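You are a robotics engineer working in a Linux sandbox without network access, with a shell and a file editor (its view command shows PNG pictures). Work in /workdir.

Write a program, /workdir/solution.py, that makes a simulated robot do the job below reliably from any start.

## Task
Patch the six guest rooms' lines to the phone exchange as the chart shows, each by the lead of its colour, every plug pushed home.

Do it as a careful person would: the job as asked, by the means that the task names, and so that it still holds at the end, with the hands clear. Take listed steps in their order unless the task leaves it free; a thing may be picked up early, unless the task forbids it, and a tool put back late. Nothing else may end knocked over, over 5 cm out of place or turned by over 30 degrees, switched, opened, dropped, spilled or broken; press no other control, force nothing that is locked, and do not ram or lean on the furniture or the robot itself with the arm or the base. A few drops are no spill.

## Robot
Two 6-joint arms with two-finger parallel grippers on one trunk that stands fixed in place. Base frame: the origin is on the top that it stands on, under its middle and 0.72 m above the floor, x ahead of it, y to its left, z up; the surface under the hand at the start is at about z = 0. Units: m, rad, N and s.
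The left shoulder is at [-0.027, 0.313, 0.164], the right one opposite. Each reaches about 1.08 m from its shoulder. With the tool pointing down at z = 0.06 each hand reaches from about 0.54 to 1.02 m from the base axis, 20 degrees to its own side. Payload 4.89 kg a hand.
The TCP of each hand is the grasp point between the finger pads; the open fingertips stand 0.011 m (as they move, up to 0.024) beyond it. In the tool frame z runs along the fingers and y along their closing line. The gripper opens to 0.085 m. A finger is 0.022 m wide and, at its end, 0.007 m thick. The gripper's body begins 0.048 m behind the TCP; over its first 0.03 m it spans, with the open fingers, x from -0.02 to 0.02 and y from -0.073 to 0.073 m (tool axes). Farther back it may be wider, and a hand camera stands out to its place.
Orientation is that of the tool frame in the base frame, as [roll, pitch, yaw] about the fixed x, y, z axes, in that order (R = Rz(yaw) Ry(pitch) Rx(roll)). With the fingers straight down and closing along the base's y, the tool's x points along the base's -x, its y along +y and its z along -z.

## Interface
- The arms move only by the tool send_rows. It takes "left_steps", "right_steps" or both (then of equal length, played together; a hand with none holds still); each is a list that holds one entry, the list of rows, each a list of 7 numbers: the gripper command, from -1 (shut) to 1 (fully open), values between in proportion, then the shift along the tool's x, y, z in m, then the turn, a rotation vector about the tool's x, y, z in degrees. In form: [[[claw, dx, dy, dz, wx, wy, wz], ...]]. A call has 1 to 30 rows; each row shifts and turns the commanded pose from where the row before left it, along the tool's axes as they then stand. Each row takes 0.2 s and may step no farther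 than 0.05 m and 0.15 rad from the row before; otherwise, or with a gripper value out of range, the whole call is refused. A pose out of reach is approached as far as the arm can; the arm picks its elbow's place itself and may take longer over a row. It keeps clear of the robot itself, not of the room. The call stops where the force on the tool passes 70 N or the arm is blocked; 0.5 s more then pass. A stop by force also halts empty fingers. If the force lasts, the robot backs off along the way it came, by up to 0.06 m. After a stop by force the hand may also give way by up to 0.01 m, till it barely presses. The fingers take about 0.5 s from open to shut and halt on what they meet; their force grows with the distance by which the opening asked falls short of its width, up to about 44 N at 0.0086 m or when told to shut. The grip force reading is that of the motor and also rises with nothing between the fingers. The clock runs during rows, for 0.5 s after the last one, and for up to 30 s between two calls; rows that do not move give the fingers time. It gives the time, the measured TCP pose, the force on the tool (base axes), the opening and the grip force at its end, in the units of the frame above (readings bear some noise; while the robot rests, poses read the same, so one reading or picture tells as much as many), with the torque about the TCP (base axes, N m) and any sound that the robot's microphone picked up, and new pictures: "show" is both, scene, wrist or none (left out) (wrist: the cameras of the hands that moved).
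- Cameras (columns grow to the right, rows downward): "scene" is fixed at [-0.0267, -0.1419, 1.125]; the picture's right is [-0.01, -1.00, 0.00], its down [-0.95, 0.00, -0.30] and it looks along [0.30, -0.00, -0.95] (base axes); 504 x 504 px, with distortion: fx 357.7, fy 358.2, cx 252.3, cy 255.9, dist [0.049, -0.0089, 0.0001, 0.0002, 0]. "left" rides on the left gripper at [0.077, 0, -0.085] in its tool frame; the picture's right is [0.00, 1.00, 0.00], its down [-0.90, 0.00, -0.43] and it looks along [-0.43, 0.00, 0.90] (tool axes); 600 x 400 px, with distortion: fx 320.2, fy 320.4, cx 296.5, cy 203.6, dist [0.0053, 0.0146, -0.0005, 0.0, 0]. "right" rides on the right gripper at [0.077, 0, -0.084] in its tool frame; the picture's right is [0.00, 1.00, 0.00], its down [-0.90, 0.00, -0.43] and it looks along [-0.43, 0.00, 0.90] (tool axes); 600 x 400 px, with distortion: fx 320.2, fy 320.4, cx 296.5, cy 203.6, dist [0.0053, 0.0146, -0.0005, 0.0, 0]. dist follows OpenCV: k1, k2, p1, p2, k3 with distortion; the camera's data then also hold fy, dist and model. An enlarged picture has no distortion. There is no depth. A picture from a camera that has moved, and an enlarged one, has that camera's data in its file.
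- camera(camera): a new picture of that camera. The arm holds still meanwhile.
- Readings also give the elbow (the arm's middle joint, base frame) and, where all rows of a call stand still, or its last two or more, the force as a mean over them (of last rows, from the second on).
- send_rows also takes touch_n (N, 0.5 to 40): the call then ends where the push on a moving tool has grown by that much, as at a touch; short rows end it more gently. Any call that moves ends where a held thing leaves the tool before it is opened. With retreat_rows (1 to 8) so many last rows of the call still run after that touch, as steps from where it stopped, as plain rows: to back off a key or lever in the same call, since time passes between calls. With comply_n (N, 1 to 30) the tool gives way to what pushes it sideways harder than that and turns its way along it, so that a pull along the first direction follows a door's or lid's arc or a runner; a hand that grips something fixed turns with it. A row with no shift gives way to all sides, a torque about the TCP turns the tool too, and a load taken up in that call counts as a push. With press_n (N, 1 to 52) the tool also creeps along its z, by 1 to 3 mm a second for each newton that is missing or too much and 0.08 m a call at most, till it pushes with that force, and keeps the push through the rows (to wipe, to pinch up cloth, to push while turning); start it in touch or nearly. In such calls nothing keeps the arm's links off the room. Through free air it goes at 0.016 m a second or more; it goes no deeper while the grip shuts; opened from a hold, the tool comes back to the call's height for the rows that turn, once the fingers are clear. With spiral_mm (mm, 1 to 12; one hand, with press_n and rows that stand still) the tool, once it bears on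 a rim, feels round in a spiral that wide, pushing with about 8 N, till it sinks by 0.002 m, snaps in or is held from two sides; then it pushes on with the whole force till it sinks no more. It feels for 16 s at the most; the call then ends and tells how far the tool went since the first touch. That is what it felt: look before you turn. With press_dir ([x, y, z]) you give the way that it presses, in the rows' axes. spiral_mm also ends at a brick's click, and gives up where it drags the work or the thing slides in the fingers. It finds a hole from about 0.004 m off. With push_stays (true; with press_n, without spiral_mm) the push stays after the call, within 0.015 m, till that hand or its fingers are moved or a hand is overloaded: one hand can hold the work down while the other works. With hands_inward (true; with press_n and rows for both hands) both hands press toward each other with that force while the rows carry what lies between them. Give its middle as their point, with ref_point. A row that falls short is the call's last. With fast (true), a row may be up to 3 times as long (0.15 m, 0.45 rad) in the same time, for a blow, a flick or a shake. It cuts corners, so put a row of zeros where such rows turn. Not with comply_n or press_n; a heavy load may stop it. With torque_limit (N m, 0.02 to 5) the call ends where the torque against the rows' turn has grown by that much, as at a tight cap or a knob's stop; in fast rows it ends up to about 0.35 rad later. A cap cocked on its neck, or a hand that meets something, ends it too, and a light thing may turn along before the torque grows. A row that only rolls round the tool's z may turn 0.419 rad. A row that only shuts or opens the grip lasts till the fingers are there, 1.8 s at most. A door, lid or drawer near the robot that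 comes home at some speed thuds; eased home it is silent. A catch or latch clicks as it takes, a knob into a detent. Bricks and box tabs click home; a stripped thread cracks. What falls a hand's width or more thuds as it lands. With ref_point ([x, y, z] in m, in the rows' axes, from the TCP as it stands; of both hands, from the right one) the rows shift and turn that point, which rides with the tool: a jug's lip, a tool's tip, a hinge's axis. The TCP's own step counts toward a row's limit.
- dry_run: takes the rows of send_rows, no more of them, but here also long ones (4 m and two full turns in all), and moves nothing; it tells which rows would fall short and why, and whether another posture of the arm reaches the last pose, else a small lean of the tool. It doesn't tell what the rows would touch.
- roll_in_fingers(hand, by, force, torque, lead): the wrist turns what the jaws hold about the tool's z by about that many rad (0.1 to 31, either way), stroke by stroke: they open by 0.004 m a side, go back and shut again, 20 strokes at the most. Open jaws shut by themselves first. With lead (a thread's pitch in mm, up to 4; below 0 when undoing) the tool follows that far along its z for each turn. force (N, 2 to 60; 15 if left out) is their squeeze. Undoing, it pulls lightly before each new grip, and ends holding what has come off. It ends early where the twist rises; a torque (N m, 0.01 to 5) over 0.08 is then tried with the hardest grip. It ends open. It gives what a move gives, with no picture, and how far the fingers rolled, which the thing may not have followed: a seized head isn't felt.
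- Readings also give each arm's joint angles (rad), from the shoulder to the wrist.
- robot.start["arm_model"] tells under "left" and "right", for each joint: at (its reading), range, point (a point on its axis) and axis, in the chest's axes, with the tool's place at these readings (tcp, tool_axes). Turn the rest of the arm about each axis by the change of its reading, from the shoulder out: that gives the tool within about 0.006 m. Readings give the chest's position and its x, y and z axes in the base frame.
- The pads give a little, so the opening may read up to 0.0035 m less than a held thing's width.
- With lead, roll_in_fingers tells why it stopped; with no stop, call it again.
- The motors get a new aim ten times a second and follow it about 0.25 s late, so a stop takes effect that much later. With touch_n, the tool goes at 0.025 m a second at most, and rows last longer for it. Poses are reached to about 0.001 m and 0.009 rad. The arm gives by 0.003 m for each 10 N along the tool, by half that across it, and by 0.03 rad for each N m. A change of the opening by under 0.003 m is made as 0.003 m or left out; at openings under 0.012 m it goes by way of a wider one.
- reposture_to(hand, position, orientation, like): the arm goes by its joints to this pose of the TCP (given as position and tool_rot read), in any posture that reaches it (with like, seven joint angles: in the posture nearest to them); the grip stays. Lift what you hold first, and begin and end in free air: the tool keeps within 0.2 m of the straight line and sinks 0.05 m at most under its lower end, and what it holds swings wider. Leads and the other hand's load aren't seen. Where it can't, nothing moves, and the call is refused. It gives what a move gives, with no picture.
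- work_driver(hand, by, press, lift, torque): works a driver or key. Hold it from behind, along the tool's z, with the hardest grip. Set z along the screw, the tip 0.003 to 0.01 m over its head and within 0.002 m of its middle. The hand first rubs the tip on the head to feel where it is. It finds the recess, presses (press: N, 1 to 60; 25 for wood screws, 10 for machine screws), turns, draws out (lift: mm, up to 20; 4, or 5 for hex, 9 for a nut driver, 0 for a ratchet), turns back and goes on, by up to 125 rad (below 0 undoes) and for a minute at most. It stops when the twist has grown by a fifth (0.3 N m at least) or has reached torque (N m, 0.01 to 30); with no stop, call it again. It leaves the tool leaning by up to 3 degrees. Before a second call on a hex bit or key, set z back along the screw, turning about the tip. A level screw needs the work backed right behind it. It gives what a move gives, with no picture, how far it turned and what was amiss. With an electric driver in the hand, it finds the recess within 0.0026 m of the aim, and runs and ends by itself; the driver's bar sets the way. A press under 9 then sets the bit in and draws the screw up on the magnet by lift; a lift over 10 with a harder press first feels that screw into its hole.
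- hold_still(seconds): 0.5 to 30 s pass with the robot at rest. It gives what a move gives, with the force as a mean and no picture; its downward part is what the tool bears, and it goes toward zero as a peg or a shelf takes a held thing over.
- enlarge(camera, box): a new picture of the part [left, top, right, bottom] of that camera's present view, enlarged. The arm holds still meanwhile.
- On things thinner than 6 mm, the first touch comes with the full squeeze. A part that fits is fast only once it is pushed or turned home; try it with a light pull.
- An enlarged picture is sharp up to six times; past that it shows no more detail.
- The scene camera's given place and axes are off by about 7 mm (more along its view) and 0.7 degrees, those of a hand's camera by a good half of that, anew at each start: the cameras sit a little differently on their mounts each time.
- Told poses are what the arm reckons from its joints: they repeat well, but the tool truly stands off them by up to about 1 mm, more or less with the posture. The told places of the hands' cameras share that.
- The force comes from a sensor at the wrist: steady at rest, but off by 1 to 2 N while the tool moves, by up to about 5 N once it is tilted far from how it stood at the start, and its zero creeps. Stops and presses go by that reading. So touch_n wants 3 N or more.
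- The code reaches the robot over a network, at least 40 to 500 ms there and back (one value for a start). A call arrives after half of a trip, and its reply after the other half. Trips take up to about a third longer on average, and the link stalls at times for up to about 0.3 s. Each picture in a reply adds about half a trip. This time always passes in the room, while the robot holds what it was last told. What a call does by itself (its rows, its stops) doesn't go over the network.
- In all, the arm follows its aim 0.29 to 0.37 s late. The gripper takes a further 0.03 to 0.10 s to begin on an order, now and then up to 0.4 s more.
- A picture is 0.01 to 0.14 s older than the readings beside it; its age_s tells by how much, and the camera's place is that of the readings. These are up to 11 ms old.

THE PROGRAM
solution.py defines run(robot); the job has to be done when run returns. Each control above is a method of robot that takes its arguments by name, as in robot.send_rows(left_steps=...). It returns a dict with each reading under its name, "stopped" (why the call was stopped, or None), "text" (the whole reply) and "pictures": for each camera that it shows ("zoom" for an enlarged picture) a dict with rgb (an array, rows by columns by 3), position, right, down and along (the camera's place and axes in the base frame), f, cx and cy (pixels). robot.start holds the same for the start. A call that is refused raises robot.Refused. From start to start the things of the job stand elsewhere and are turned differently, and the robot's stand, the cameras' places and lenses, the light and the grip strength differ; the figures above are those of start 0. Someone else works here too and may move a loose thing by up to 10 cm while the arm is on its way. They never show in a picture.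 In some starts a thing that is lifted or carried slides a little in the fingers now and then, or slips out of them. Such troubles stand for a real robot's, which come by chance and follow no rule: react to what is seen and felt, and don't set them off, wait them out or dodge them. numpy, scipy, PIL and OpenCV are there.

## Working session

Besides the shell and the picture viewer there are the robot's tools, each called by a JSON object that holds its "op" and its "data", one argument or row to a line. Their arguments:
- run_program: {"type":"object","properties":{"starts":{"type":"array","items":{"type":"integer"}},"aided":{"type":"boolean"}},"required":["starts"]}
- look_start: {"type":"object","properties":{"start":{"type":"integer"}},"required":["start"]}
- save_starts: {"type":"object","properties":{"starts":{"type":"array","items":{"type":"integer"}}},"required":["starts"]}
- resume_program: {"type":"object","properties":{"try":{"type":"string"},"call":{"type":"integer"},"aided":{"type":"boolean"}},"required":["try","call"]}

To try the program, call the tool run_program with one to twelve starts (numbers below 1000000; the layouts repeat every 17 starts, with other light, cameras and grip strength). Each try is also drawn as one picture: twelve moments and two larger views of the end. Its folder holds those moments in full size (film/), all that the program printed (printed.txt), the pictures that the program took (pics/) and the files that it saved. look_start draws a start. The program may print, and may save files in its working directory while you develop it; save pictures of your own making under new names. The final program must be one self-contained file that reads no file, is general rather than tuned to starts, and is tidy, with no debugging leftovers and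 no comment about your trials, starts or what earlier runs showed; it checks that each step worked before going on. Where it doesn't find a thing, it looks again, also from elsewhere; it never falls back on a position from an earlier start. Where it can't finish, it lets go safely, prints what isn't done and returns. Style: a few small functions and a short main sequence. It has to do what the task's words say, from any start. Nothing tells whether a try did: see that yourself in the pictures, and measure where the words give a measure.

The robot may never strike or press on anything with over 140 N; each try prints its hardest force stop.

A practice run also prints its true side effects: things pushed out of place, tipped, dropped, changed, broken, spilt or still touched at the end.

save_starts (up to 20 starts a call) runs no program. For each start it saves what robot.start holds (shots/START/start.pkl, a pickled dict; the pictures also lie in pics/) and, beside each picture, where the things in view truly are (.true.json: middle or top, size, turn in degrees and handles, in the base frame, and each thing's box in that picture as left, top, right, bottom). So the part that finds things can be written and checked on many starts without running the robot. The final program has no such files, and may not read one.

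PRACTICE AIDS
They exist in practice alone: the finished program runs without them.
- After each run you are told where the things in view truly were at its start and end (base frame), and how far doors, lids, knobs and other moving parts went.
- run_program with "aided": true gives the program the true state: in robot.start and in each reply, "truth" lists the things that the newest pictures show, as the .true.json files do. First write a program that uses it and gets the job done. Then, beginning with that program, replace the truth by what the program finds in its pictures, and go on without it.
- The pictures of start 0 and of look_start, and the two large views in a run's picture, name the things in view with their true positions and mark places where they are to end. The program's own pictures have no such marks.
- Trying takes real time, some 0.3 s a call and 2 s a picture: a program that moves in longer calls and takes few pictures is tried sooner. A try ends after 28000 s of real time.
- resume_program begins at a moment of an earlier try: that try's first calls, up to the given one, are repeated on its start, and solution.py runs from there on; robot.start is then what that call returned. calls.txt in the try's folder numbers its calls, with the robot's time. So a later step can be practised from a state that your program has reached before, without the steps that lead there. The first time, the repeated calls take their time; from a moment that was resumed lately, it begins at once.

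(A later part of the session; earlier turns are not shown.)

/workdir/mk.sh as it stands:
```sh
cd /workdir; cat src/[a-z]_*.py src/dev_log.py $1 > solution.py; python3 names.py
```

View /workdir/v/a.png

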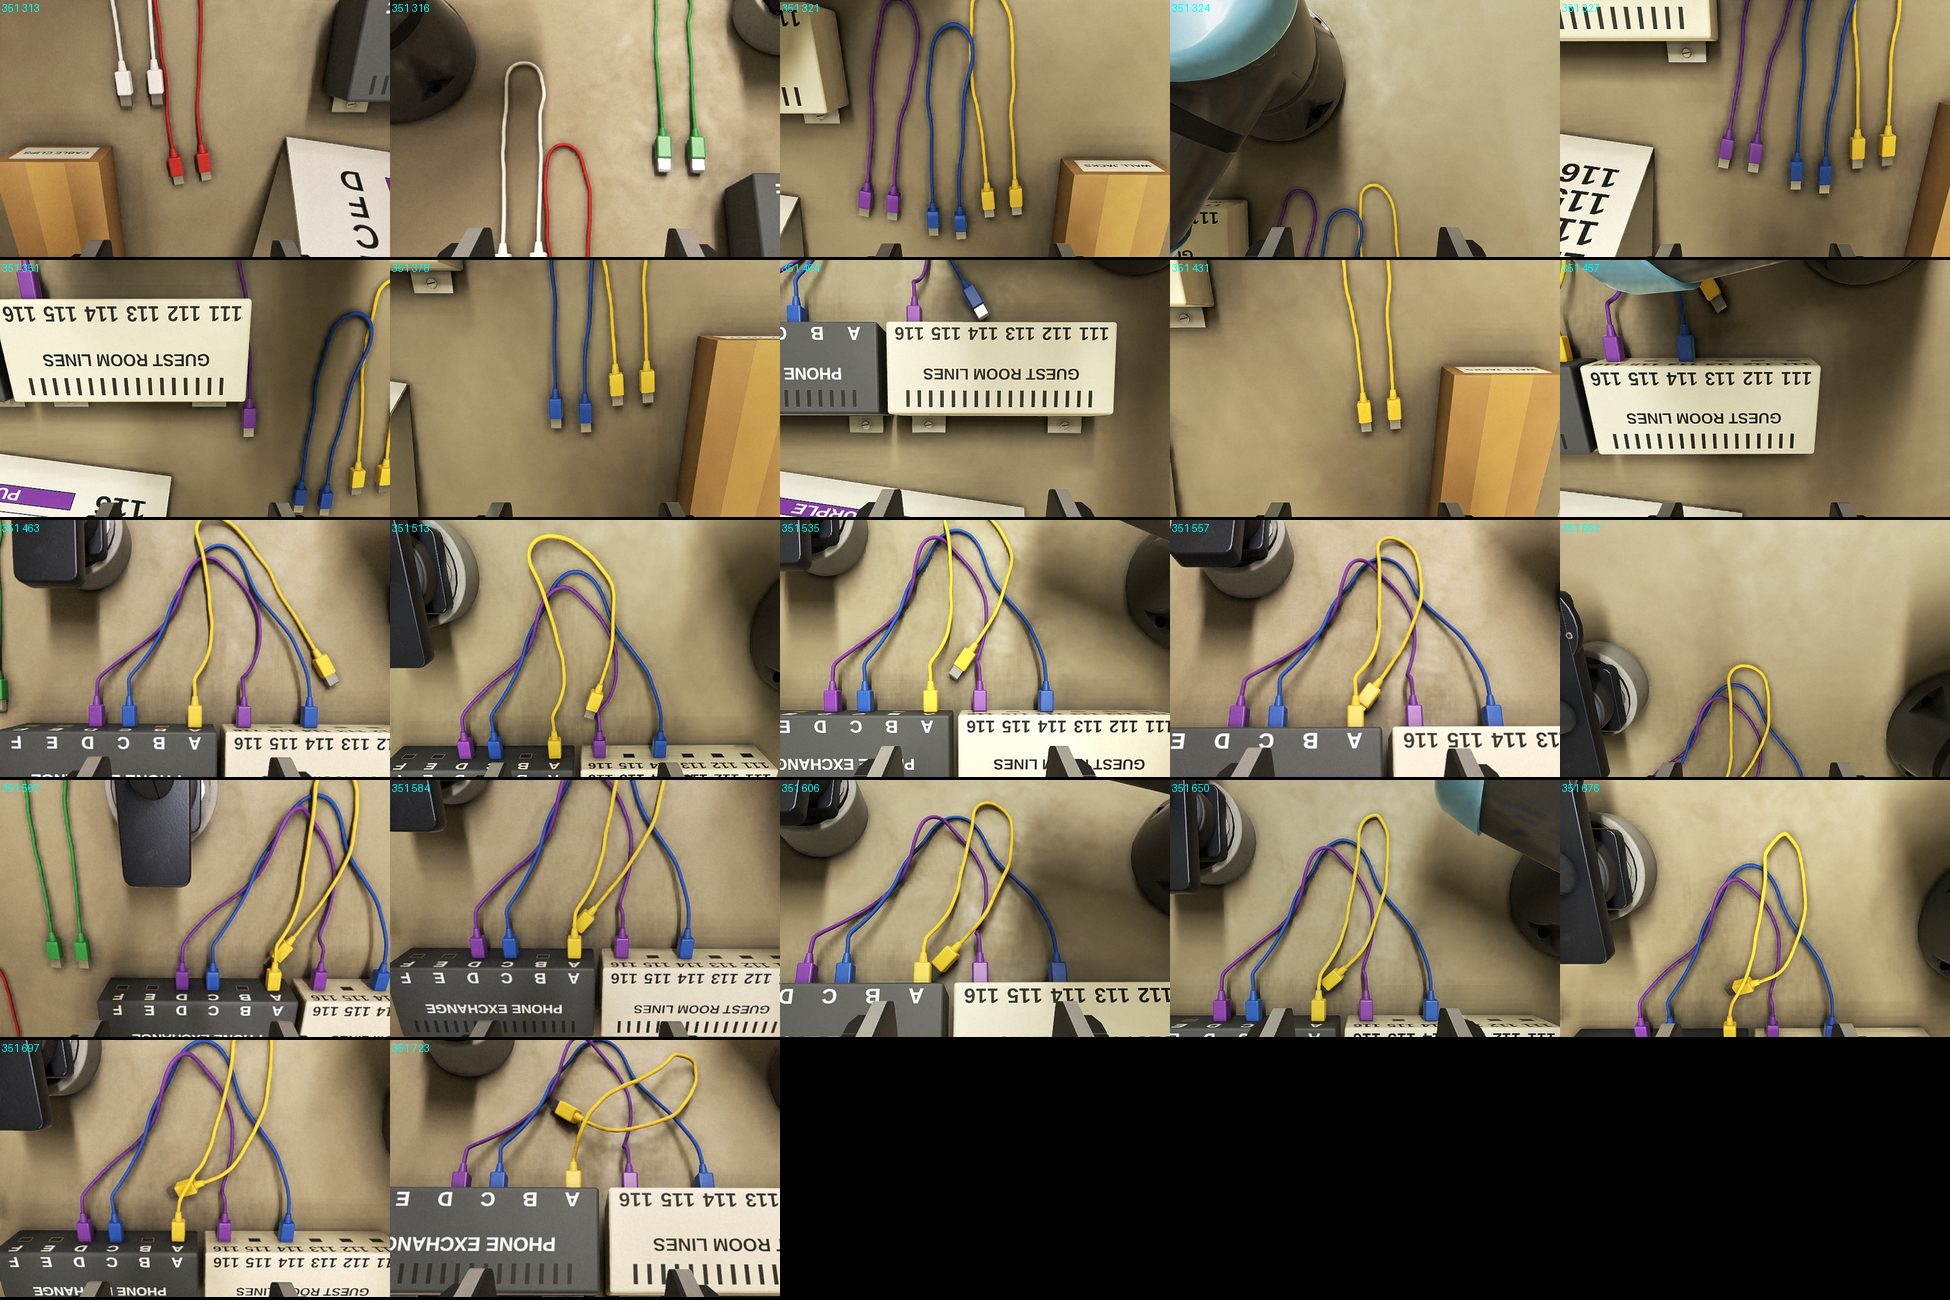

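```bash
cd /workdir && sed -n '/call 454/,/call 554/p' runs/043_start351/out.txt | cut -c1-330; grep reach runs/043_start351/out.txt | head -3; awk '$1>=454 && $1<=530' runs/043_start351/dry.txt | cut -c1-200 | head -60
```

```text
yellow -> room 112  call 454 t 491.9
  grasp right relay score 0.86 [-71. 120.   7.] [30.  0.  0.] 0.02 
  took 0.0147 41.6
  lay 2.8 0 [-103.   10.    7.] -10 
yellow -> room 112  call 508 t 540.5
  grasp right direct score 0.82 [-72.  23.   7.] [-17.   7.   0.] 0.026000000000000002 
  took 0.0152 41.5
   !! 523 ["stopped in row 9 (right hand): the force on the tool changed by as much as was asked; the commanded pose now lies on the row's line, as far along as the tool got"]
Trying the yellow lead again: the lead did not come up in the fingers.
yellow -> room 112  call 530 t 589.0
  grasp right cord score 0.00 [-163.   61.    3.] [-10.   0.   0.] 0.018000000000000002 
  took 0.0023 41.9
  lay 0.7 0 [-110.  -18.    7.] -40 
yellow -> room 112  call 554 t 632.9
reach left ['', '', '', '45', '012345', '012345', '012345', '012345', '012345', '012345', '012345', '012345']
reach right ['5', '12345', '012345', '012345', '012345', '012345', '012345', '012345', '012345', '012345', '012345', '012345']
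460 right hand would fall short: row 20, 21, 22, 23, 24 (row 20: the arm would meet the other arm; short by 0.005 m and 0.0 rad; another posture of the arm reaches the last pose)
464 right hand would fall short: row 13, 14, 15, 16, 17, 18, 19 (row 13: the arm would meet the other arm; short by 0.012 m and 0.035 rad; no clear posture reaches the last pose from here; it does wit
465 right hand would fall short: row 18, 20, 21 (row 18: the arm would meet the other arm; short by 0.011 m and 0.035 rad; no clear posture reaches the last pose from here; it does with the tool turne
466 right hand would fall short: row 21, 22, 23, 24, 25, 26, 27, 28, 29 (row 21: the arm would meet the other arm; short by 0.003 m and 0.0 rad; no clear posture reaches the last pose from here; it do
467 right hand would fall short: row 18, 20, 21, 22 (row 18: the arm would meet the other arm; short by 0.011 m and 0.035 rad; no clear posture reaches the last pose from here; it does with the tool t
468 right hand would fall short: row 13, 14, 15, 16, 17, 18, 19 (row 13: the arm would meet the other arm; short by 0.005 m and 0.017 rad; no clear posture reaches the last pose from here; it does wit
469 right hand would fall short: row 18, 20, 21, 22, 23, 24, 25 (row 18: the arm would meet the other arm; short by 0.005 m and 0.017 rad; no clear posture reaches the last pose from here; it does wit
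470 right hand would fall short: row 21, 22, 23, 24, 25, 26, 27, 28 (row 21: the arm would meet the other arm; short by 0.004 m and 0.0 rad; no clear posture reaches the last pose from here; it does w
471 right hand would fall short: row 18, 20, 21, 22, 23, 24, 25 (row 18: the arm would meet the other arm; short by 0.006 m and 0.017 rad; no clear posture reaches the last pose from here; it does wit
472 right hand would fall short: row 19, 20, 21, 22, 23 (row 19: the arm would meet the other arm; short by 0.013 m and 0.209 rad; no clear posture reaches the last pose from here; it does with the to
473 right hand would fall short: row 24, 25, 26, 27, 28, 29 (row 24: the arm would meet the other arm; short by 0.012 m and 0.244 rad; no clear posture reaches the last pose from here; it does with th
474 right hand would fall short: row 20, 21, 22, 23, 24 (row 20: the arm would meet the other arm; short by 0.006 m and 0.0 rad; no clear posture reaches the last pose from here; it does with the tool
475 right hand would fall short: row 23, 24, 25, 26, 27, 28, 29 (row 23: the arm would meet the other arm; short by 0.003 m and 0.07 rad; no clear posture reaches the last pose from here; it does with
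476 right hand would fall short: row 19, 20, 21, 22, 23 (row 19: the arm would meet the other arm; short by 0.009 m and 0.14 rad; no clear posture reaches the last pose from here; it does with the too
477 right hand would fall short: row 24, 25, 26, 27, 28, 29 (row 24: the arm would meet the other arm; short by 0.008 m and 0.175 rad; no clear posture reaches the last pose from here; it does with th
478 right hand would fall short: row 21, 22, 23, 24 (row 21: the arm would meet the other arm; short by 0.038 m and 0.0 rad; no clear posture reaches the last pose from here; it does with the tool tur
479 right hand would fall short: row 24, 25, 26, 27, 28, 29 (row 24: the arm would meet the other arm; short by 0.009 m and 0.192 rad; no clear posture reaches the last pose from here; it does with th
483 right hand would fall short: row 4, 5, 6 (row 4: the arm would meet the other arm; short by 0.008 m and 0.052 rad; no clear posture reaches the last pose from here; it does with the tool turned by
484 right hand would fall short: row 5, 7, 8 (row 5: the arm would meet the other arm; short by 0.008 m and 0.052 rad; no clear posture reaches the last pose from here; it does with the tool turned by
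485 right hand would fall short: row 6, 8, 9 (row 6: the arm would meet the other arm; short by 0.012 m and 0.0 rad; no clear posture reaches the last pose from here; it does with the tool turned by [
486 right hand would fall short: row 5, 7, 8 (row 5: the arm would meet the other arm; short by 0.006 m and 0.087 rad; no clear posture reaches the last pose from here; it does with the tool turned by
487 right hand would fall short: row 6, 7, 8, 9, 10, 11 (row 6: the arm would meet the other arm; short by 0.011 m and 0.0 rad; no clear posture reaches the last pose from here; it does with the tool 
488 right hand would fall short: row 8, 9, 10, 11, 12, 13 (row 8: the arm would meet the other arm; short by 0.011 m and 0.0 rad; no clear posture reaches the last pose from here; it does with the too
489 right hand would fall short: row 7, 9, 10, 11, 12, 13, 14 (row 7: the arm would meet the other arm; short by 0.004 m and 0.0 rad; no clear posture reaches the last pose from here; it does with the
490 right hand would fall short: row 6, 8, 9, 10, 11, 12, 13 (row 6: the arm would meet the other arm; short by 0.002 m and 0.052 rad; no clear posture reaches the last pose from here; it does with th
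491 right hand would fall short: row 16, 17, 18, 19, 20, 21 (row 16: the arm would meet the other arm; short by 0.003 m and 0.192 rad; no clear posture reaches the last pose from here; it does with th
492 right hand would fall short: row 17, 18, 19, 20, 21, 22, 23 (row 17: the arm would meet the other arm; short by 0.003 m and 0.192 rad; no clear posture reaches the last pose from here; it does wit
493 right hand would fall short: row 19, 20, 21, 22, 23, 24 (row 19: the arm would meet the other arm; short by 0.019 m and 0.0 rad; no clear posture reaches the last pose from here; it does with the 
494 right hand would fall short: row 17, 18, 19, 20, 21, 22, 23 (row 17: the arm would meet the other arm; short by 0.002 m and 0.209 rad; no clear posture reaches the last pose from here; it does wit
495 right hand would fall short: row 16, 17, 18, 19, 20 (row 16: the arm would meet the other arm; short by 0.003 m and 0.227 rad; no clear posture reaches the last pose from here; it does with the to
496 right hand would fall short: row 17, 18, 19, 20, 21, 22 (row 17: the arm would meet the other arm; short by 0.003 m and 0.227 rad; no clear posture reaches the last pose from here; it does with th
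497 right hand would fall short: row 17, 18, 19, 20, 21, 22 (row 17: the arm would meet the other arm; short by 0.012 m and 0.0 rad; no clear posture reaches the last pose from here; it does with the 
498 right hand would fall short: row 17, 18, 19, 20, 21, 22 (row 17: the arm would meet the other arm; short by 0.002 m and 0.244 rad; no clear posture reaches the last pose from here; it does with th
```

```bash
cd /workdir && cat sh.py; cat rs.py; head -5 runs/043_start351/calls.txt; python3 sh.py 3,600 43_351:508-536
```

```text
from devlib import *
# usage: sh.py cols,w[,L] run:n,n,n-m ...
o=sys.argv[1].split(','); ims=[]; lab=[]
for a in sys.argv[2:]:
    r,ns=a.split(':'); r=glob.glob(f"runs/{int(r.split('_')[0]):03d}_start{r.split('_')[1]}")[0]
    R=[(int(x.split('-')[0]),int(x.split('-')[-1])) for x in ns.split(',')]
    for l in pics(r):
        if any(x<=l['n']<=y for x,y in R):
            q=annotated(l)[:2 if len(o)>2 else 1]; ims+=q; lab+=[f"{r[5:]} {l['n']} {l['tag']} {l['side']}"]*len(q)
mont(ims,'v/a.png',int(o[0]),int(o[1]),int(o[1])*2//3,lab); print(len(ims))
"""rs.py RUN CALL 'code': build solution.py that resumes with the logged knowledge."""
from devlib import *
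import os,textwrap
run,n,code=sys.argv[1],int(sys.argv[2]),sys.argv[3]
L=pics(run); desk,S,l=desk_at(run,n); st=pickle.load(open('shots/0/start.pkl','rb'))
K={s:[x for x in L if x['side']==s and x.get('tint') is not None][0] for s in('left','right')}
T=open('runs/'+run+'/out.txt').read(); m=re.findall(r'chart \S+ \[\s*(\S+)\s+(\S+)\s*\] (\S+)',T)[-1]
seen={}
for x in [x for x in L if x['tag']=='survey' and x['n']<=l['n']][:4]+[l]:
    seen.update({p.colour:p.frame[:3,3].tolist() for p in sight_of(x).plugs if p.is_clear})
D=dict(arms={s:[K[s]['mount'].tolist(),np.array(K[s]['boxes']).tolist(),K[s]['tint'].tolist()] for s in K},chart=[float(v) for v in m],
  model={s:{'point':np.array(st['arm_model'][s]['point']).tolist()} for s in K},seen=seen,
  hands=[[(a.side=='right',[i for i,g in enumerate(JACK_GRIPS) if g is h][0]) for a,h in desk.hands[j]] for j in ALL_JACKS],
  wanted=[desk.wanted[j] for j in ALL_JACKS],seated=[j in desk.seated for j in ALL_JACKS])
open('v/x.txt','w').write(f'''
D = {D!r}
def run(robot):
    robot = Tap(robot); now = robot.hold_still(seconds=0.5); robot.start = dict(now, arm_model=D['model'])
    desk = Desk(robot); robot.desk = desk; robot.n += {n}
    for a in desk.arms:
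        a.mount, a.boxes, a.table_tint = map(np.array, D['arms'][a.side]); a.aim = a.place_for(a.frame); a.gap = float(a.read('finger_gap').clip(0.018, 0.085))
        if apart(a.frame, frame_of(rest_place(a))) < 0.02: desk.working.discard(a)
    b = np.mean(desk.arms[1].boxes, 0); desk.middle = pose((*b[:2, 3], 0), yaw_of(b))
    desk.solids = [*map(box_solid, desk.arms[1].boxes), chart_solid(pose((*D['chart'][:2], 0), D['chart'][2]))]
    desk.last_seen = {{c: np.array(p) for c, p in D['seen'].items()}}
    for j, h, w, s in zip(ALL_JACKS, D['hands'], D['wanted'], D['seated']):
        desk.hands[j] = [(desk.arms[r], JACK_GRIPS[i]) for r, i in h]; desk.wanted[j] = w
        if s: desk.seat(j)
'''+textwrap.indent(code,'    ')+'\n')
os.system('sh mk.sh v/x.txt'); print(D['seated'])
1 0.1 s camera
2 0.2 s camera
3 3.4 s send_rows
4 5.5 s send_rows
5 5.6 s dry_run
3
```

View /workdir/v/a.png

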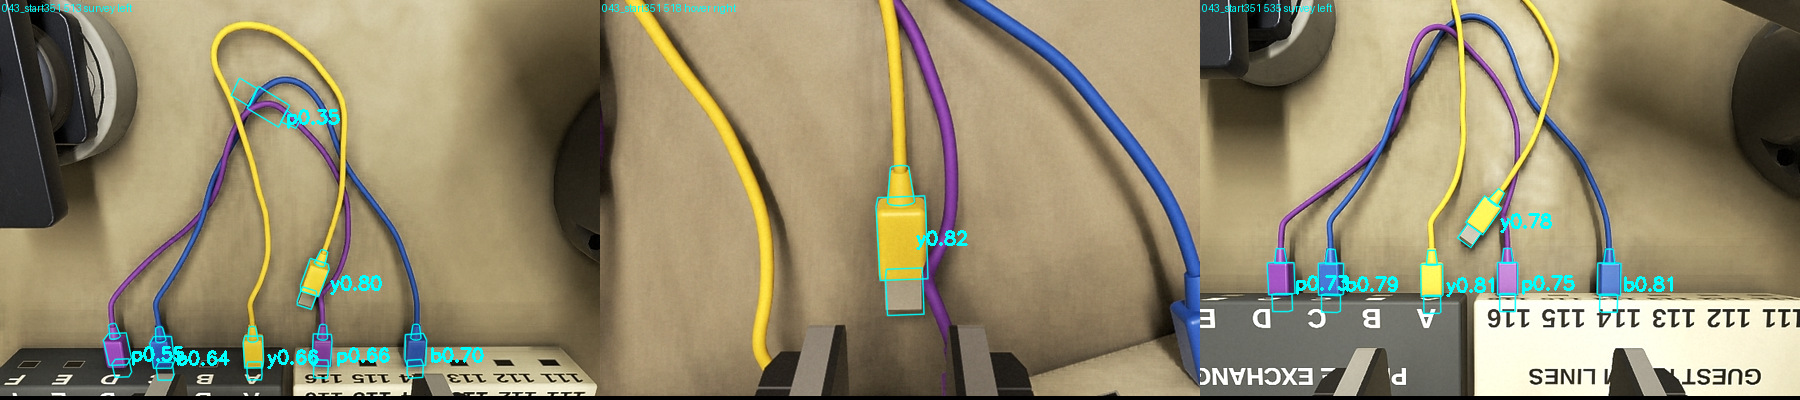

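{"op": "run_program", "data": {
  "starts": [347,349,350,355,356,368,369,370,371,365,385,387]
}}

```text
start 347: the program ran to its end; ended at 1109 s after 548 calls; force stops 0; side effects: none; picture: runs/044_start347/film.png
truly, at the start (base frame, m): red patch lead middle [0.294, -0.518, 0.003]; red phone plug middle [0.417, -0.494, 0.007], turned -86.0 degrees; red phone plug middle [0.42, -0.528, 0.007], turned -86.0 degrees; yellow patch lead middle [0.4, 0.229, 0.003]; yellow phone plug middle [0.525, 0.221, 0.007], turned -102.0 degrees; yellow phone plug middle [0.518, 0.188, 0.007], turned -102.0 degrees; green patch lead middle [0.358, -0.4, 0.003]; green phone plug middle [0.481, -0.367, 0.007], turned -101.0 degrees; green phone plug middle [0.474, -0.4, 0.007], turned -101.0 degrees; blue patch lead middle [0.164, 0.188, 0.003]; blue phone plug middle [0.278, 0.242, 0.007], turned -72.0 degrees; blue phone plug middle [0.288, 0.209, 0.007], turned -72.0 degrees; white patch lead middle [0.196, -0.591, 0.003]; white phone plug middle [0.322, -0.588, 0.007], turned -96.0 degrees; white phone plug middle [0.318, -0.622, 0.007], turned -96.0 degrees; purple patch lead middle [0.312, 0.172, 0.003]
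truly, at the end (base frame, m): red patch lead middle [0.199, -0.089, 0.021]; red phone plug middle [0.294, -0.213, 0.03], turned -91.0 degrees; red phone plug middle [0.294, 0.057, 0.03], turned -90.0 degrees; yellow patch lead middle [0.195, -0.078, 0.014]; yellow phone plug middle [0.294, -0.177, 0.03], turned -90.0 degrees; yellow phone plug middle [0.294, 0.021, 0.03], turned -90.0 degrees; green patch lead middle [0.216, -0.168, 0.026]; green phone plug middle [0.294, -0.321, 0.03], turned -91.0 degrees; green phone plug middle [0.294, -0.015, 0.03], turned -90.0 degrees; blue patch lead middle [0.197, -0.151, 0.013]; blue phone plug middle [0.294, -0.249, 0.03], turned -90.0 degrees; blue phone plug middle [0.294, -0.051, 0.03], turned -90.0 degrees; white patch lead middle [0.211, -0.221, 0.019]; white phone plug middle [0.294, -0.357, 0.03], turned -91.0 degrees; white phone plug middle [0.294, -0.087, 0.03], turned -90.0 degrees; purple patch lead middle [0.194, -0.201, 0.014]

start 349: the program ran to its end; ended at 991 s after 539 calls; force stops 0; side effects: none; picture: runs/044_start349/film.png
truly, at the start (base frame, m): red patch lead middle [0.318, -0.494, 0.003]; red phone plug middle [0.443, -0.493, 0.007], turned -97.0 degrees; red phone plug middle [0.439, -0.526, 0.007], turned -97.0 degrees; yellow patch lead middle [0.353, 0.224, 0.003]; yellow phone plug middle [0.478, 0.221, 0.007], turned -99.0 degrees; yellow phone plug middle [0.473, 0.187, 0.007], turned -99.0 degrees; green patch lead middle [0.3, -0.431, 0.003]; green phone plug middle [0.424, -0.409, 0.007], turned -88.0 degrees; green phone plug middle [0.425, -0.443, 0.007], turned -88.0 degrees; blue patch lead middle [0.211, 0.241, 0.004]; blue phone plug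 middle [0.336, 0.224, 0.007], turned -105.0 degrees; blue phone plug middle [0.326, 0.191, 0.007], turned -105.0 degrees; white patch lead middle [0.188, -0.647, 0.003]; white phone plug middle [0.296, -0.582, 0.007], turned -66.0 degrees; white phone plug middle [0.31, -0.613, 0.007], turned -66.0 degrees; purple patch lead middle [0.214, 0.132, 0.003]
truly, at the end (base frame, m): red patch lead middle [0.204, -0.101, 0.018]; red phone plug middle [0.294, -0.213, 0.03], turned -90.0 degrees; red phone plug middle [0.294, 0.057, 0.03], turned -90.0 degrees; yellow patch lead middle [0.196, -0.079, 0.014]; yellow phone plug middle [0.294, -0.177, 0.03], turned -90.0 degrees; yellow phone plug middle [0.294, 0.021, 0.03], turned -89.0 degrees; green patch lead middle [0.214, -0.161, 0.018]; green phone plug middle [0.294, -0.321, 0.03], turned -91.0 degrees; green phone plug middle [0.294, -0.015, 0.03], turned -90.0 degrees; blue patch lead middle [0.196, -0.149, 0.012]; blue phone plug middle [0.294, -0.249, 0.03], turned -90.0 degrees; blue phone plug middle [0.294, -0.051, 0.03], turned -89.0 degrees; white patch lead middle [0.211, -0.221, 0.018]; white phone plug middle [0.294, -0.357, 0.03], turned -91.0 degrees; white phone plug middle [0.294, -0.087, 0.03], turned -90.0 degrees; purple patch lead middle [0.202, -0.208, 0.02]

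start 350: the program ran to its end; ended at 956 s after 577 calls; force stops 0; side effects: none; picture: runs/044_start350/film.png
truly, at the start (base frame, m): red patch lead middle [0.36, -0.26, 0.003]; red phone plug middle [0.471, -0.197, 0.007], turned -81.0 degrees; red phone plug middle [0.477, -0.231, 0.007], turned -81.0 degrees; yellow patch lead middle [0.388, 0.511, 0.003]; yellow phone plug middle [0.498, 0.451, 0.007], turned -127.0 degrees; yellow phone plug middle [0.478, 0.423, 0.007], turned -127.0 degrees; green patch lead middle [0.194, -0.2, 0.003]; green phone plug middle [0.319, -0.211, 0.007], turned -103.0 degrees; green phone plug middle [0.312, -0.244, 0.007], turned -103.0 degrees; blue patch lead middle [0.28, 0.461, 0.003]; blue phone plug middle [0.405, 0.448, 0.007], turned -103.0 degrees; blue phone plug middle [0.397, 0.415, 0.007], turned -103.0 degrees; white patch lead middle [0.258, -0.489, 0.003]; white phone plug middle [0.365, -0.423, 0.007], turned -66.0 degrees; white phone plug middle [0.379, -0.454, 0.007], turned -66.0 degrees; purple patch lead middle [0.17, 0.283, 0.003]
truly, at the end (base frame, m): red patch lead middle [0.212, 0.123, 0.02]; red phone plug middle [0.294, -0.013, 0.03], turned -90.0 degrees; red phone plug middle [0.295, 0.257, 0.03], turned -90.0 degrees; yellow patch lead middle [0.196, 0.123, 0.011]; yellow phone plug middle [0.294, 0.023, 0.03], turned -90.0 degrees; yellow phone plug middle [0.295, 0.221, 0.03], turned -90.0 degrees; green patch lead middle [0.233, 0.033, 0.022]; green phone plug middle [0.295, 0.185, 0.03], turned -90.0 degrees; green phone plug middle [0.294, -0.121, 0.03], turned -91.0 degrees; blue patch lead middle [0.197, 0.05, 0.011]; blue phone plug middle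 [0.294, -0.049, 0.03], turned -90.0 degrees; blue phone plug middle [0.294, 0.149, 0.03], turned -89.0 degrees; white patch lead middle [0.196, -0.028, 0.02]; white phone plug middle [0.294, -0.157, 0.03], turned -91.0 degrees; white phone plug middle [0.294, 0.113, 0.029], turned -90.0 degrees; purple patch lead middle [0.205, -0.016, 0.015]

start 355: the program ran to its end; ended at 991 s after 560 calls; force stops 0; side effects: none; picture: runs/044_start355/film.png
truly, at the start (base frame, m): red patch lead middle [0.393, -0.266, 0.003]; red phone plug middle [0.508, -0.317, 0.007], turned -122.0 degrees; red phone plug middle [0.49, -0.346, 0.007], turned -122.0 degrees; yellow patch lead middle [0.256, 0.571, 0.003]; yellow phone plug middle [0.376, 0.534, 0.007], turned -115.0 degrees; yellow phone plug middle [0.362, 0.503, 0.007], turned -115.0 degrees; green patch lead middle [0.232, -0.163, 0.003]; green phone plug middle [0.339, -0.228, 0.007], turned -129.0 degrees; green phone plug middle [0.318, -0.255, 0.007], turned -129.0 degrees; blue patch lead middle [0.334, 0.366, 0.003]; blue phone plug middle [0.44, 0.434, 0.007], turned -65.0 degrees; blue phone plug middle [0.454, 0.404, 0.007], turned -65.0 degrees; white patch lead middle [0.24, -0.372, 0.003]; white phone plug middle [0.361, -0.407, 0.007], turned -114.0 degrees; white phone plug middle [0.347, -0.438, 0.007], turned -114.0 degrees; purple patch lead middle [0.325, 0.3, 0.003]
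truly, at the end (base frame, m): red patch lead middle [0.212, 0.122, 0.022]; red phone plug middle [0.294, -0.013, 0.03], turned -91.0 degrees; red phone plug middle [0.295, 0.257, 0.03], turned -90.0 degrees; yellow patch lead middle [0.196, 0.123, 0.013]; yellow phone plug middle [0.294, 0.023, 0.03], turned -91.0 degrees; yellow phone plug middle [0.294, 0.221, 0.03], turned -89.0 degrees; green patch lead middle [0.231, 0.033, 0.024]; green phone plug middle [0.294, 0.185, 0.03], turned -90.0 degrees; green phone plug middle [0.294, -0.121, 0.03], turned -91.0 degrees; blue patch lead middle [0.196, 0.049, 0.013]; blue phone plug middle [0.294, -0.049, 0.03], turned -90.0 degrees; blue phone plug middle [0.294, 0.149, 0.03], turned -89.0 degrees; white patch lead middle [0.213, -0.023, 0.019]; white phone plug middle [0.294, -0.157, 0.03], turned -91.0 degrees; white phone plug middle [0.294, 0.113, 0.03], turned -90.0 degrees; purple patch lead middle [0.187, -0.004, 0.011]

start 356: the program ran to its end; ended at 920 s after 547 calls; force stops 0; side effects: none; picture: runs/044_start356/film.png
truly, at the start (base frame, m): red patch lead middle [0.3, -0.237, 0.003]; red phone plug middle [0.421, -0.205, 0.007], turned -83.0 degrees; red phone plug middle [0.425, -0.239, 0.007], turned -83.0 degrees; yellow patch lead middle [0.168, 0.59, 0.003]; yellow phone plug middle [0.29, 0.622, 0.007], turned -83.0 degrees; yellow phone plug middle [0.294, 0.588, 0.007], turned -83.0 degrees; green patch lead middle [0.292, -0.127, 0.003]; green phone plug middle [0.417, -0.109, 0.007], turned -89.0 degrees; green phone plug middle [0.417, -0.143, 0.007], turned -89.0 degrees; blue patch lead middle [0.276, 0.491, 0.003]; blue phone plug middle [0.396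, 0.528, 0.007], turned -81.0 degrees; blue phone plug middle [0.402, 0.494, 0.007], turned -81.0 degrees; white patch lead middle [0.215, -0.313, 0.003]; white phone plug middle [0.341, -0.313, 0.007], turned -97.0 degrees; white phone plug middle [0.337, -0.346, 0.007], turned -97.0 degrees; purple patch lead middle [0.428, 0.242, 0.029]
truly, at the end (base frame, m): red patch lead middle [0.212, 0.222, 0.021]; red phone plug middle [0.294, 0.087, 0.03], turned -90.0 degrees; red phone plug middle [0.295, 0.357, 0.03], turned -90.0 degrees; yellow patch lead middle [0.194, 0.22, 0.011]; yellow phone plug middle [0.295, 0.123, 0.03], turned -90.0 degrees; yellow phone plug middle [0.295, 0.321, 0.03], turned -90.0 degrees; green patch lead middle [0.232, 0.133, 0.024]; green phone plug middle [0.295, 0.285, 0.03], turned -90.0 degrees; green phone plug middle [0.294, -0.021, 0.03], turned -91.0 degrees; blue patch lead middle [0.199, 0.152, 0.012]; blue phone plug middle [0.294, 0.051, 0.03], turned -90.0 degrees; blue phone plug middle [0.294, 0.248, 0.03], turned -89.0 degrees; white patch lead middle [0.212, 0.078, 0.02]; white phone plug middle [0.294, -0.057, 0.03], turned -91.0 degrees; white phone plug middle [0.295, 0.213, 0.03], turned -90.0 degrees; purple patch lead middle [0.184, 0.08, 0.01]

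start 368: the program ran to its end; ended at 1591 s after 852 calls; force stops 0; side effects: none; picture: runs/044_start368/film.png
truly, at the start (base frame, m): red patch lead middle [0.253, -0.238, 0.003]; red phone plug middle [0.374, -0.211, 0.007], turned -81.0 degrees; red phone plug middle [0.379, -0.245, 0.007], turned -81.0 degrees; yellow patch lead middle [0.281, 0.539, 0.003]; yellow phone plug middle [0.403, 0.569, 0.007], turned -84.0 degrees; yellow phone plug middle [0.407, 0.535, 0.007], turned -84.0 degrees; green patch lead middle [0.042, -0.121, 0.003]; green phone plug middle [0.167, -0.107, 0.007], turned -91.0 degrees; green phone plug middle [0.166, -0.141, 0.007], turned -91.0 degrees; blue patch lead middle [0.311, 0.488, 0.004]; blue phone plug middle [0.438, 0.5, 0.007], turned -88.0 degrees; blue phone plug middle [0.433, 0.466, 0.007], turned -90.0 degrees; white patch lead middle [0.16, -0.286, 0.003]; white phone plug middle [0.284, -0.264, 0.007], turned -87.0 degrees; white phone plug middle [0.285, -0.298, 0.007], turned -87.0 degrees; purple patch lead middle [0.287, 0.425, 0.003]
truly, at the end (base frame, m): red patch lead middle [0.096, 0.211, 0.019]; red phone plug middle [0.194, 0.087, 0.03], turned -90.0 degrees; red phone plug middle [0.194, 0.357, 0.03], turned -90.0 degrees; yellow patch lead middle [0.084, 0.23, 0.012]; yellow phone plug middle [0.195, 0.321, 0.03], turned -90.0 degrees; yellow phone plug middle [0.194, 0.123, 0.03], turned -90.0 degrees; green patch lead middle [0.126, 0.135, 0.022]; green phone plug middle [0.194, -0.021, 0.03], turned -91.0 degrees; green phone plug middle [0.195, 0.285, 0.03], turned -90.0 degrees; blue patch lead middle [0.085, 0.156, 0.01]; blue phone plug middle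 [0.194, 0.249, 0.03], turned -90.0 degrees; blue phone plug middle [0.194, 0.051, 0.03], turned -90.0 degrees; white patch lead middle [0.106, 0.076, 0.025]; white phone plug middle [0.194, -0.057, 0.03], turned -90.0 degrees; white phone plug middle [0.194, 0.213, 0.03], turned -90.0 degrees; purple patch lead middle [0.102, 0.133, 0.015]

start 369: the program ran to its end; ended at 1276 s after 732 calls; force stops 0; side effects: none; picture: runs/044_start369/film.png
truly, at the start (base frame, m): red patch lead middle [0.343, -0.278, 0.003]; red phone plug middle [0.453, -0.213, 0.007], turned -70.0 degrees; red phone plug middle [0.462, -0.247, 0.007], turned -63.0 degrees; yellow patch lead middle [0.433, 0.529, 0.003]; yellow phone plug middle [0.52, 0.494, 0.007], turned -69.0 degrees; yellow phone plug middle [0.532, 0.462, 0.007], turned -69.0 degrees; green patch lead middle [0.373, -0.102, 0.003]; green phone plug middle [0.496, -0.067, 0.007], turned -92.0 degrees; green phone plug middle [0.495, -0.101, 0.007], turned -92.0 degrees; blue patch lead middle [0.171, 0.558, 0.003]; blue phone plug middle [0.296, 0.544, 0.007], turned -104.0 degrees; blue phone plug middle [0.288, 0.511, 0.007], turned -104.0 degrees; white patch lead middle [0.257, -0.322, 0.004]; white phone plug middle [0.374, -0.276, 0.007], turned -77.0 degrees; white phone plug middle [0.381, -0.301, 0.007], turned -73.0 degrees; purple patch lead middle [0.328, 0.483, 0.003]
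truly, at the end (base frame, m): red patch lead middle [0.203, 0.201, 0.02]; red phone plug middle [0.294, 0.087, 0.03], turned -90.0 degrees; red phone plug middle [0.295, 0.357, 0.03], turned -90.0 degrees; yellow patch lead middle [0.256, 0.224, 0.014]; yellow phone plug middle [0.295, 0.321, 0.03], turned -89.0 degrees; yellow phone plug middle [0.294, 0.123, 0.03], turned 90.0 degrees; green patch lead middle [0.234, 0.133, 0.022]; green phone plug middle [0.295, 0.285, 0.03], turned -90.0 degrees; green phone plug middle [0.294, -0.02, 0.03], turned -92.0 degrees; blue patch lead middle [0.195, 0.15, 0.012]; blue phone plug middle [0.294, 0.051, 0.03], turned -90.0 degrees; blue phone plug middle [0.294, 0.249, 0.03], turned -90.0 degrees; white patch lead middle [0.216, 0.082, 0.025]; white phone plug middle [0.294, -0.057, 0.03], turned -91.0 degrees; white phone plug middle [0.295, 0.213, 0.03], turned -90.0 degrees; purple patch lead middle [0.178, 0.095, 0.011]

start 370: the program ran to its end; ended at 1059 s after 633 calls; force stops 0; side effects: none; picture: runs/044_start370/film.png
truly, at the start (base frame, m): red patch lead middle [0.353, -0.294, 0.008]; red phone plug middle [0.47, -0.256, 0.007], turned -80.0 degrees; red phone plug middle [0.476, -0.29, 0.007], turned -80.0 degrees; yellow patch lead middle [0.248, 0.503, 0.003]; yellow phone plug middle [0.373, 0.488, 0.007], turned -105.0 degrees; yellow phone plug middle [0.364, 0.455, 0.007], turned -105.0 degrees; green patch lead middle [0.252, -0.291, 0.003]; blue patch lead middle [0.389, 0.316, 0.003]; blue phone plug middle [0.515, 0.319, 0.007], turned -96.0 degrees; blue phone plug middle [0.511, 0.285, 0.007], turned -96.0 degrees; white patch lead middle [0.34,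 -0.356, 0.003]; white phone plug middle [0.464, -0.337, 0.007], turned -89.0 degrees; white phone plug middle [0.465, -0.371, 0.007], turned -89.0 degrees; purple patch lead middle [0.218, 0.281, 0.003]; purple phone plug middle [0.339, 0.314, 0.007], turned -83.0 degrees; purple phone plug middle [0.343, 0.28, 0.007], turned -83.0 degrees
truly, at the end (base frame, m): red patch lead middle [0.201, 0.07, 0.029]; red phone plug middle [0.294, -0.063, 0.03], turned -91.0 degrees; red phone plug middle [0.294, 0.207, 0.03], turned -89.0 degrees; yellow patch lead middle [0.196, 0.073, 0.012]; yellow phone plug middle [0.294, -0.027, 0.03], turned -90.0 degrees; yellow phone plug middle [0.294, 0.171, 0.03], turned -89.0 degrees; green patch lead middle [0.202, -0.024, 0.02]; green phone plug middle [0.294, -0.171, 0.03], turned -90.0 degrees; green phone plug middle [0.294, 0.135, 0.03], turned -90.0 degrees; blue patch lead middle [0.195, 0.001, 0.014]; blue phone plug middle [0.294, -0.099, 0.03], turned -91.0 degrees; blue phone plug middle [0.294, 0.099, 0.03], turned -89.0 degrees; white patch lead middle [0.216, -0.07, 0.019]; white phone plug middle [0.294, -0.207, 0.03], turned -91.0 degrees; white phone plug middle [0.294, 0.063, 0.03], turned -89.0 degrees; purple patch lead middle [0.19, -0.052, 0.012]

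start 371: the program ran to its end; ended at 1150 s after 620 calls; force stops 0; side effects: none; picture: runs/044_start371/film.png
truly, at the start (base frame, m): red patch lead middle [0.35, -0.543, 0.003]; red phone plug middle [0.472, -0.521, 0.007], turned -83.0 degrees; red phone plug middle [0.476, -0.555, 0.007], turned -83.0 degrees; yellow patch lead middle [0.25, 0.28, 0.003]; yellow phone plug middle [0.374, 0.303, 0.007], turned -87.0 degrees; yellow phone plug middle [0.376, 0.269, 0.007], turned -87.0 degrees; green patch lead middle [0.357, -0.424, 0.003]; green phone plug middle [0.483, -0.421, 0.007], turned -96.0 degrees; green phone plug middle [0.479, -0.455, 0.007], turned -96.0 degrees; blue patch lead middle [0.354, 0.248, 0.003]; blue phone plug middle [0.475, 0.268, 0.007], turned -124.0 degrees; blue phone plug middle [0.456, 0.24, 0.007], turned -124.0 degrees; white patch lead middle [0.152, -0.654, 0.003]; white phone plug middle [0.258, -0.586, 0.007], turned -65.0 degrees; white phone plug middle [0.273, -0.617, 0.007], turned -65.0 degrees; purple patch lead middle [0.297, 0.146, 0.003]
truly, at the end (base frame, m): red patch lead middle [0.208, -0.08, 0.021]; red phone plug middle [0.294, -0.213, 0.03], turned -90.0 degrees; red phone plug middle [0.294, 0.057, 0.03], turned -90.0 degrees; yellow patch lead middle [0.197, -0.078, 0.012]; yellow phone plug middle [0.294, -0.177, 0.03], turned -90.0 degrees; yellow phone plug middle [0.294, 0.021, 0.03], turned -89.0 degrees; green patch lead middle [0.232, -0.165, 0.024]; green phone plug middle [0.294, -0.015, 0.03], turned -90.0 degrees; green phone plug middle [0.294, -0.321, 0.03], turned -91.0 degrees; blue patch lead middle [0.204, -0.167, 0.018]; blue phone plug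 middle [0.294, -0.249, 0.03], turned -90.0 degrees; blue phone plug middle [0.294, -0.051, 0.03], turned -90.0 degrees; white patch lead middle [0.211, -0.221, 0.019]; white phone plug middle [0.294, -0.357, 0.03], turned -90.0 degrees; white phone plug middle [0.294, -0.087, 0.03], turned -90.0 degrees; purple patch lead middle [0.189, -0.203, 0.011]

start 365: the program ran to its end; ended at 1122 s after 664 calls; force stops 0; side effects: none; picture: runs/044_start365/film.png
truly, at the start (base frame, m): red patch lead middle [0.239, -0.545, 0.003]; red phone plug middle [0.356, -0.498, 0.007], turned -76.0 degrees; red phone plug middle [0.364, -0.531, 0.007], turned -76.0 degrees; yellow patch lead middle [0.21, 0.264, 0.003]; yellow phone plug middle [0.319, 0.327, 0.007], turned -68.0 degrees; yellow phone plug middle [0.332, 0.295, 0.007], turned -68.0 degrees; green patch lead middle [0.407, -0.377, 0.003]; green phone plug middle [0.515, -0.327, 0.007], turned -115.0 degrees; green phone plug middle [0.501, -0.357, 0.007], turned -115.0 degrees; blue patch lead middle [0.151, 0.163, 0.004]; blue phone plug middle [0.258, 0.237, 0.007], turned -58.0 degrees; blue phone plug middle [0.259, 0.212, 0.007], turned -51.0 degrees; white patch lead middle [0.424, -0.519, 0.005]; white phone plug middle [0.527, -0.449, 0.007], turned -63.0 degrees; white phone plug middle [0.542, -0.48, 0.007], turned -63.0 degrees; purple patch lead middle [0.233, 0.126, 0.003]
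truly, at the end (base frame, m): red patch lead middle [0.202, -0.099, 0.019]; red phone plug middle [0.294, -0.213, 0.03], turned -90.0 degrees; red phone plug middle [0.294, 0.057, 0.03], turned -90.0 degrees; yellow patch lead middle [0.197, -0.078, 0.013]; yellow phone plug middle [0.294, -0.177, 0.03], turned -90.0 degrees; yellow phone plug middle [0.294, 0.021, 0.03], turned -89.0 degrees; green patch lead middle [0.24, -0.182, 0.029]; green phone plug middle [0.294, -0.015, 0.03], turned -90.0 degrees; green phone plug middle [0.294, -0.321, 0.03], turned -89.0 degrees; blue patch lead middle [0.198, -0.15, 0.011]; blue phone plug middle [0.294, -0.249, 0.03], turned -90.0 degrees; blue phone plug middle [0.294, -0.051, 0.03], turned -90.0 degrees; white patch lead middle [0.22, -0.219, 0.021]; white phone plug middle [0.294, -0.357, 0.03], turned -91.0 degrees; white phone plug middle [0.294, -0.087, 0.03], turned -89.0 degrees; purple patch lead middle [0.205, -0.217, 0.015]

start 385: the program ran to its end; ended at 4385 s after 1606 calls; force stops 0; side effects: none; picture: runs/044_start385/film.png
truly, at the start (base frame, m): red patch lead middle [0.253, -0.238, 0.003]; red phone plug middle [0.374, -0.211, 0.007], turned -81.0 degrees; red phone plug middle [0.379, -0.245, 0.007], turned -81.0 degrees; yellow patch lead middle [0.281, 0.539, 0.003]; yellow phone plug middle [0.403, 0.569, 0.007], turned -84.0 degrees; yellow phone plug middle [0.407, 0.535, 0.007], turned -84.0 degrees; blue patch lead middle [0.311, 0.488, 0.004]; blue phone plug middle [0.438, 0.5, 0.007], turned -88.0 degrees; blue phone plug middle [0.433, 0.466, 0.007], turned -90.0 degrees; white patch lead middle [0.16, -0.286, 0.003]; white phone plug middle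 [0.284, -0.264, 0.007], turned -87.0 degrees; white phone plug middle [0.285, -0.298, 0.007], turned -87.0 degrees; purple patch lead middle [0.287, 0.425, 0.003]; purple phone plug middle [0.412, 0.418, 0.007], turned -97.0 degrees; purple phone plug middle [0.407, 0.384, 0.007], turned -102.0 degrees; patch chart middle [0.469, 0.078, 0.133], turned -98.0 degrees
truly, at the end (base frame, m): red patch lead middle [0.136, -0.037, 0.017]; red phone plug middle [0.194, 0.087, 0.03], turned -92.0 degrees; red phone plug middle [0.259, -0.166, 0.016], turned -138.0 degrees; yellow patch lead middle [0.084, 0.229, 0.013]; yellow phone plug middle [0.195, 0.321, 0.03], turned -90.0 degrees; yellow phone plug middle [0.194, 0.123, 0.03], turned -90.0 degrees; green patch lead middle [0.118, 0.13, 0.027]; green phone plug middle [0.194, -0.02, 0.03], turned -92.0 degrees; green phone plug middle [0.194, 0.284, 0.03], turned -88.0 degrees; blue patch lead middle [0.083, 0.153, 0.011]; blue phone plug middle [0.194, 0.249, 0.03], turned -89.0 degrees; blue phone plug middle [0.194, 0.051, 0.03], turned -89.0 degrees; white patch lead middle [0.128, 0.072, 0.02]; white phone plug middle [0.194, -0.056, 0.03], turned -92.0 degrees; white phone plug middle [0.194, 0.212, 0.03], turned -88.0 degrees; purple patch lead middle [0.101, 0.128, 0.021]

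start 387: the program ran to its end; ended at 3388 s after 7945 calls; force stops 0; side effects: none; picture: runs/044_start387/film.png
truly, at the start (base frame, m): red patch lead middle [0.353, -0.294, 0.008]; red phone plug middle [0.47, -0.256, 0.007], turned -80.0 degrees; red phone plug middle [0.476, -0.29, 0.007], turned -80.0 degrees; yellow patch lead middle [0.248, 0.503, 0.003]; yellow phone plug middle [0.373, 0.488, 0.007], turned -105.0 degrees; yellow phone plug middle [0.364, 0.455, 0.007], turned -105.0 degrees; green patch lead middle [0.252, -0.291, 0.003]; blue patch lead middle [0.389, 0.316, 0.003]; blue phone plug middle [0.515, 0.319, 0.007], turned -96.0 degrees; blue phone plug middle [0.511, 0.285, 0.007], turned -96.0 degrees; white patch lead middle [0.34, -0.356, 0.003]; white phone plug middle [0.464, -0.337, 0.007], turned -89.0 degrees; white phone plug middle [0.465, -0.371, 0.007], turned -89.0 degrees; purple patch lead middle [0.218, 0.281, 0.003]; purple phone plug middle [0.339, 0.314, 0.007], turned -83.0 degrees; purple phone plug middle [0.343, 0.28, 0.007], turned -83.0 degrees
truly, at the end (base frame, m): red patch lead middle [0.353, -0.294, 0.008]; red phone plug middle [0.47, -0.256, 0.007], turned -80.0 degrees; red phone plug middle [0.476, -0.29, 0.007], turned -80.0 degrees; yellow patch lead middle [0.188, 0.256, 0.007]; yellow phone plug middle [0.275, 0.383, 0.015], turned -25.0 degrees; yellow phone plug middle [0.294, 0.171, 0.03], turned -90.0 degrees; green patch lead middle [0.252, -0.291, 0.003]; blue patch lead middle [0.389, 0.31, 0.003]; blue phone plug middle [0.515, 0.319, 0.007], turned -95.0 degrees; blue phone plug middle [0.512, 0.285, 0.007], turned -95.0 degrees; white patch lead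 middle [0.34, -0.356, 0.003]; white phone plug middle [0.464, -0.337, 0.007], turned -89.0 degrees; white phone plug middle [0.465, -0.371, 0.007], turned -89.0 degrees; purple patch lead middle [0.189, -0.053, 0.013]; purple phone plug middle [0.294, -0.135, 0.03], turned -91.0 degrees; purple phone plug middle [0.294, 0.027, 0.03], turned -90.0 degrees
```

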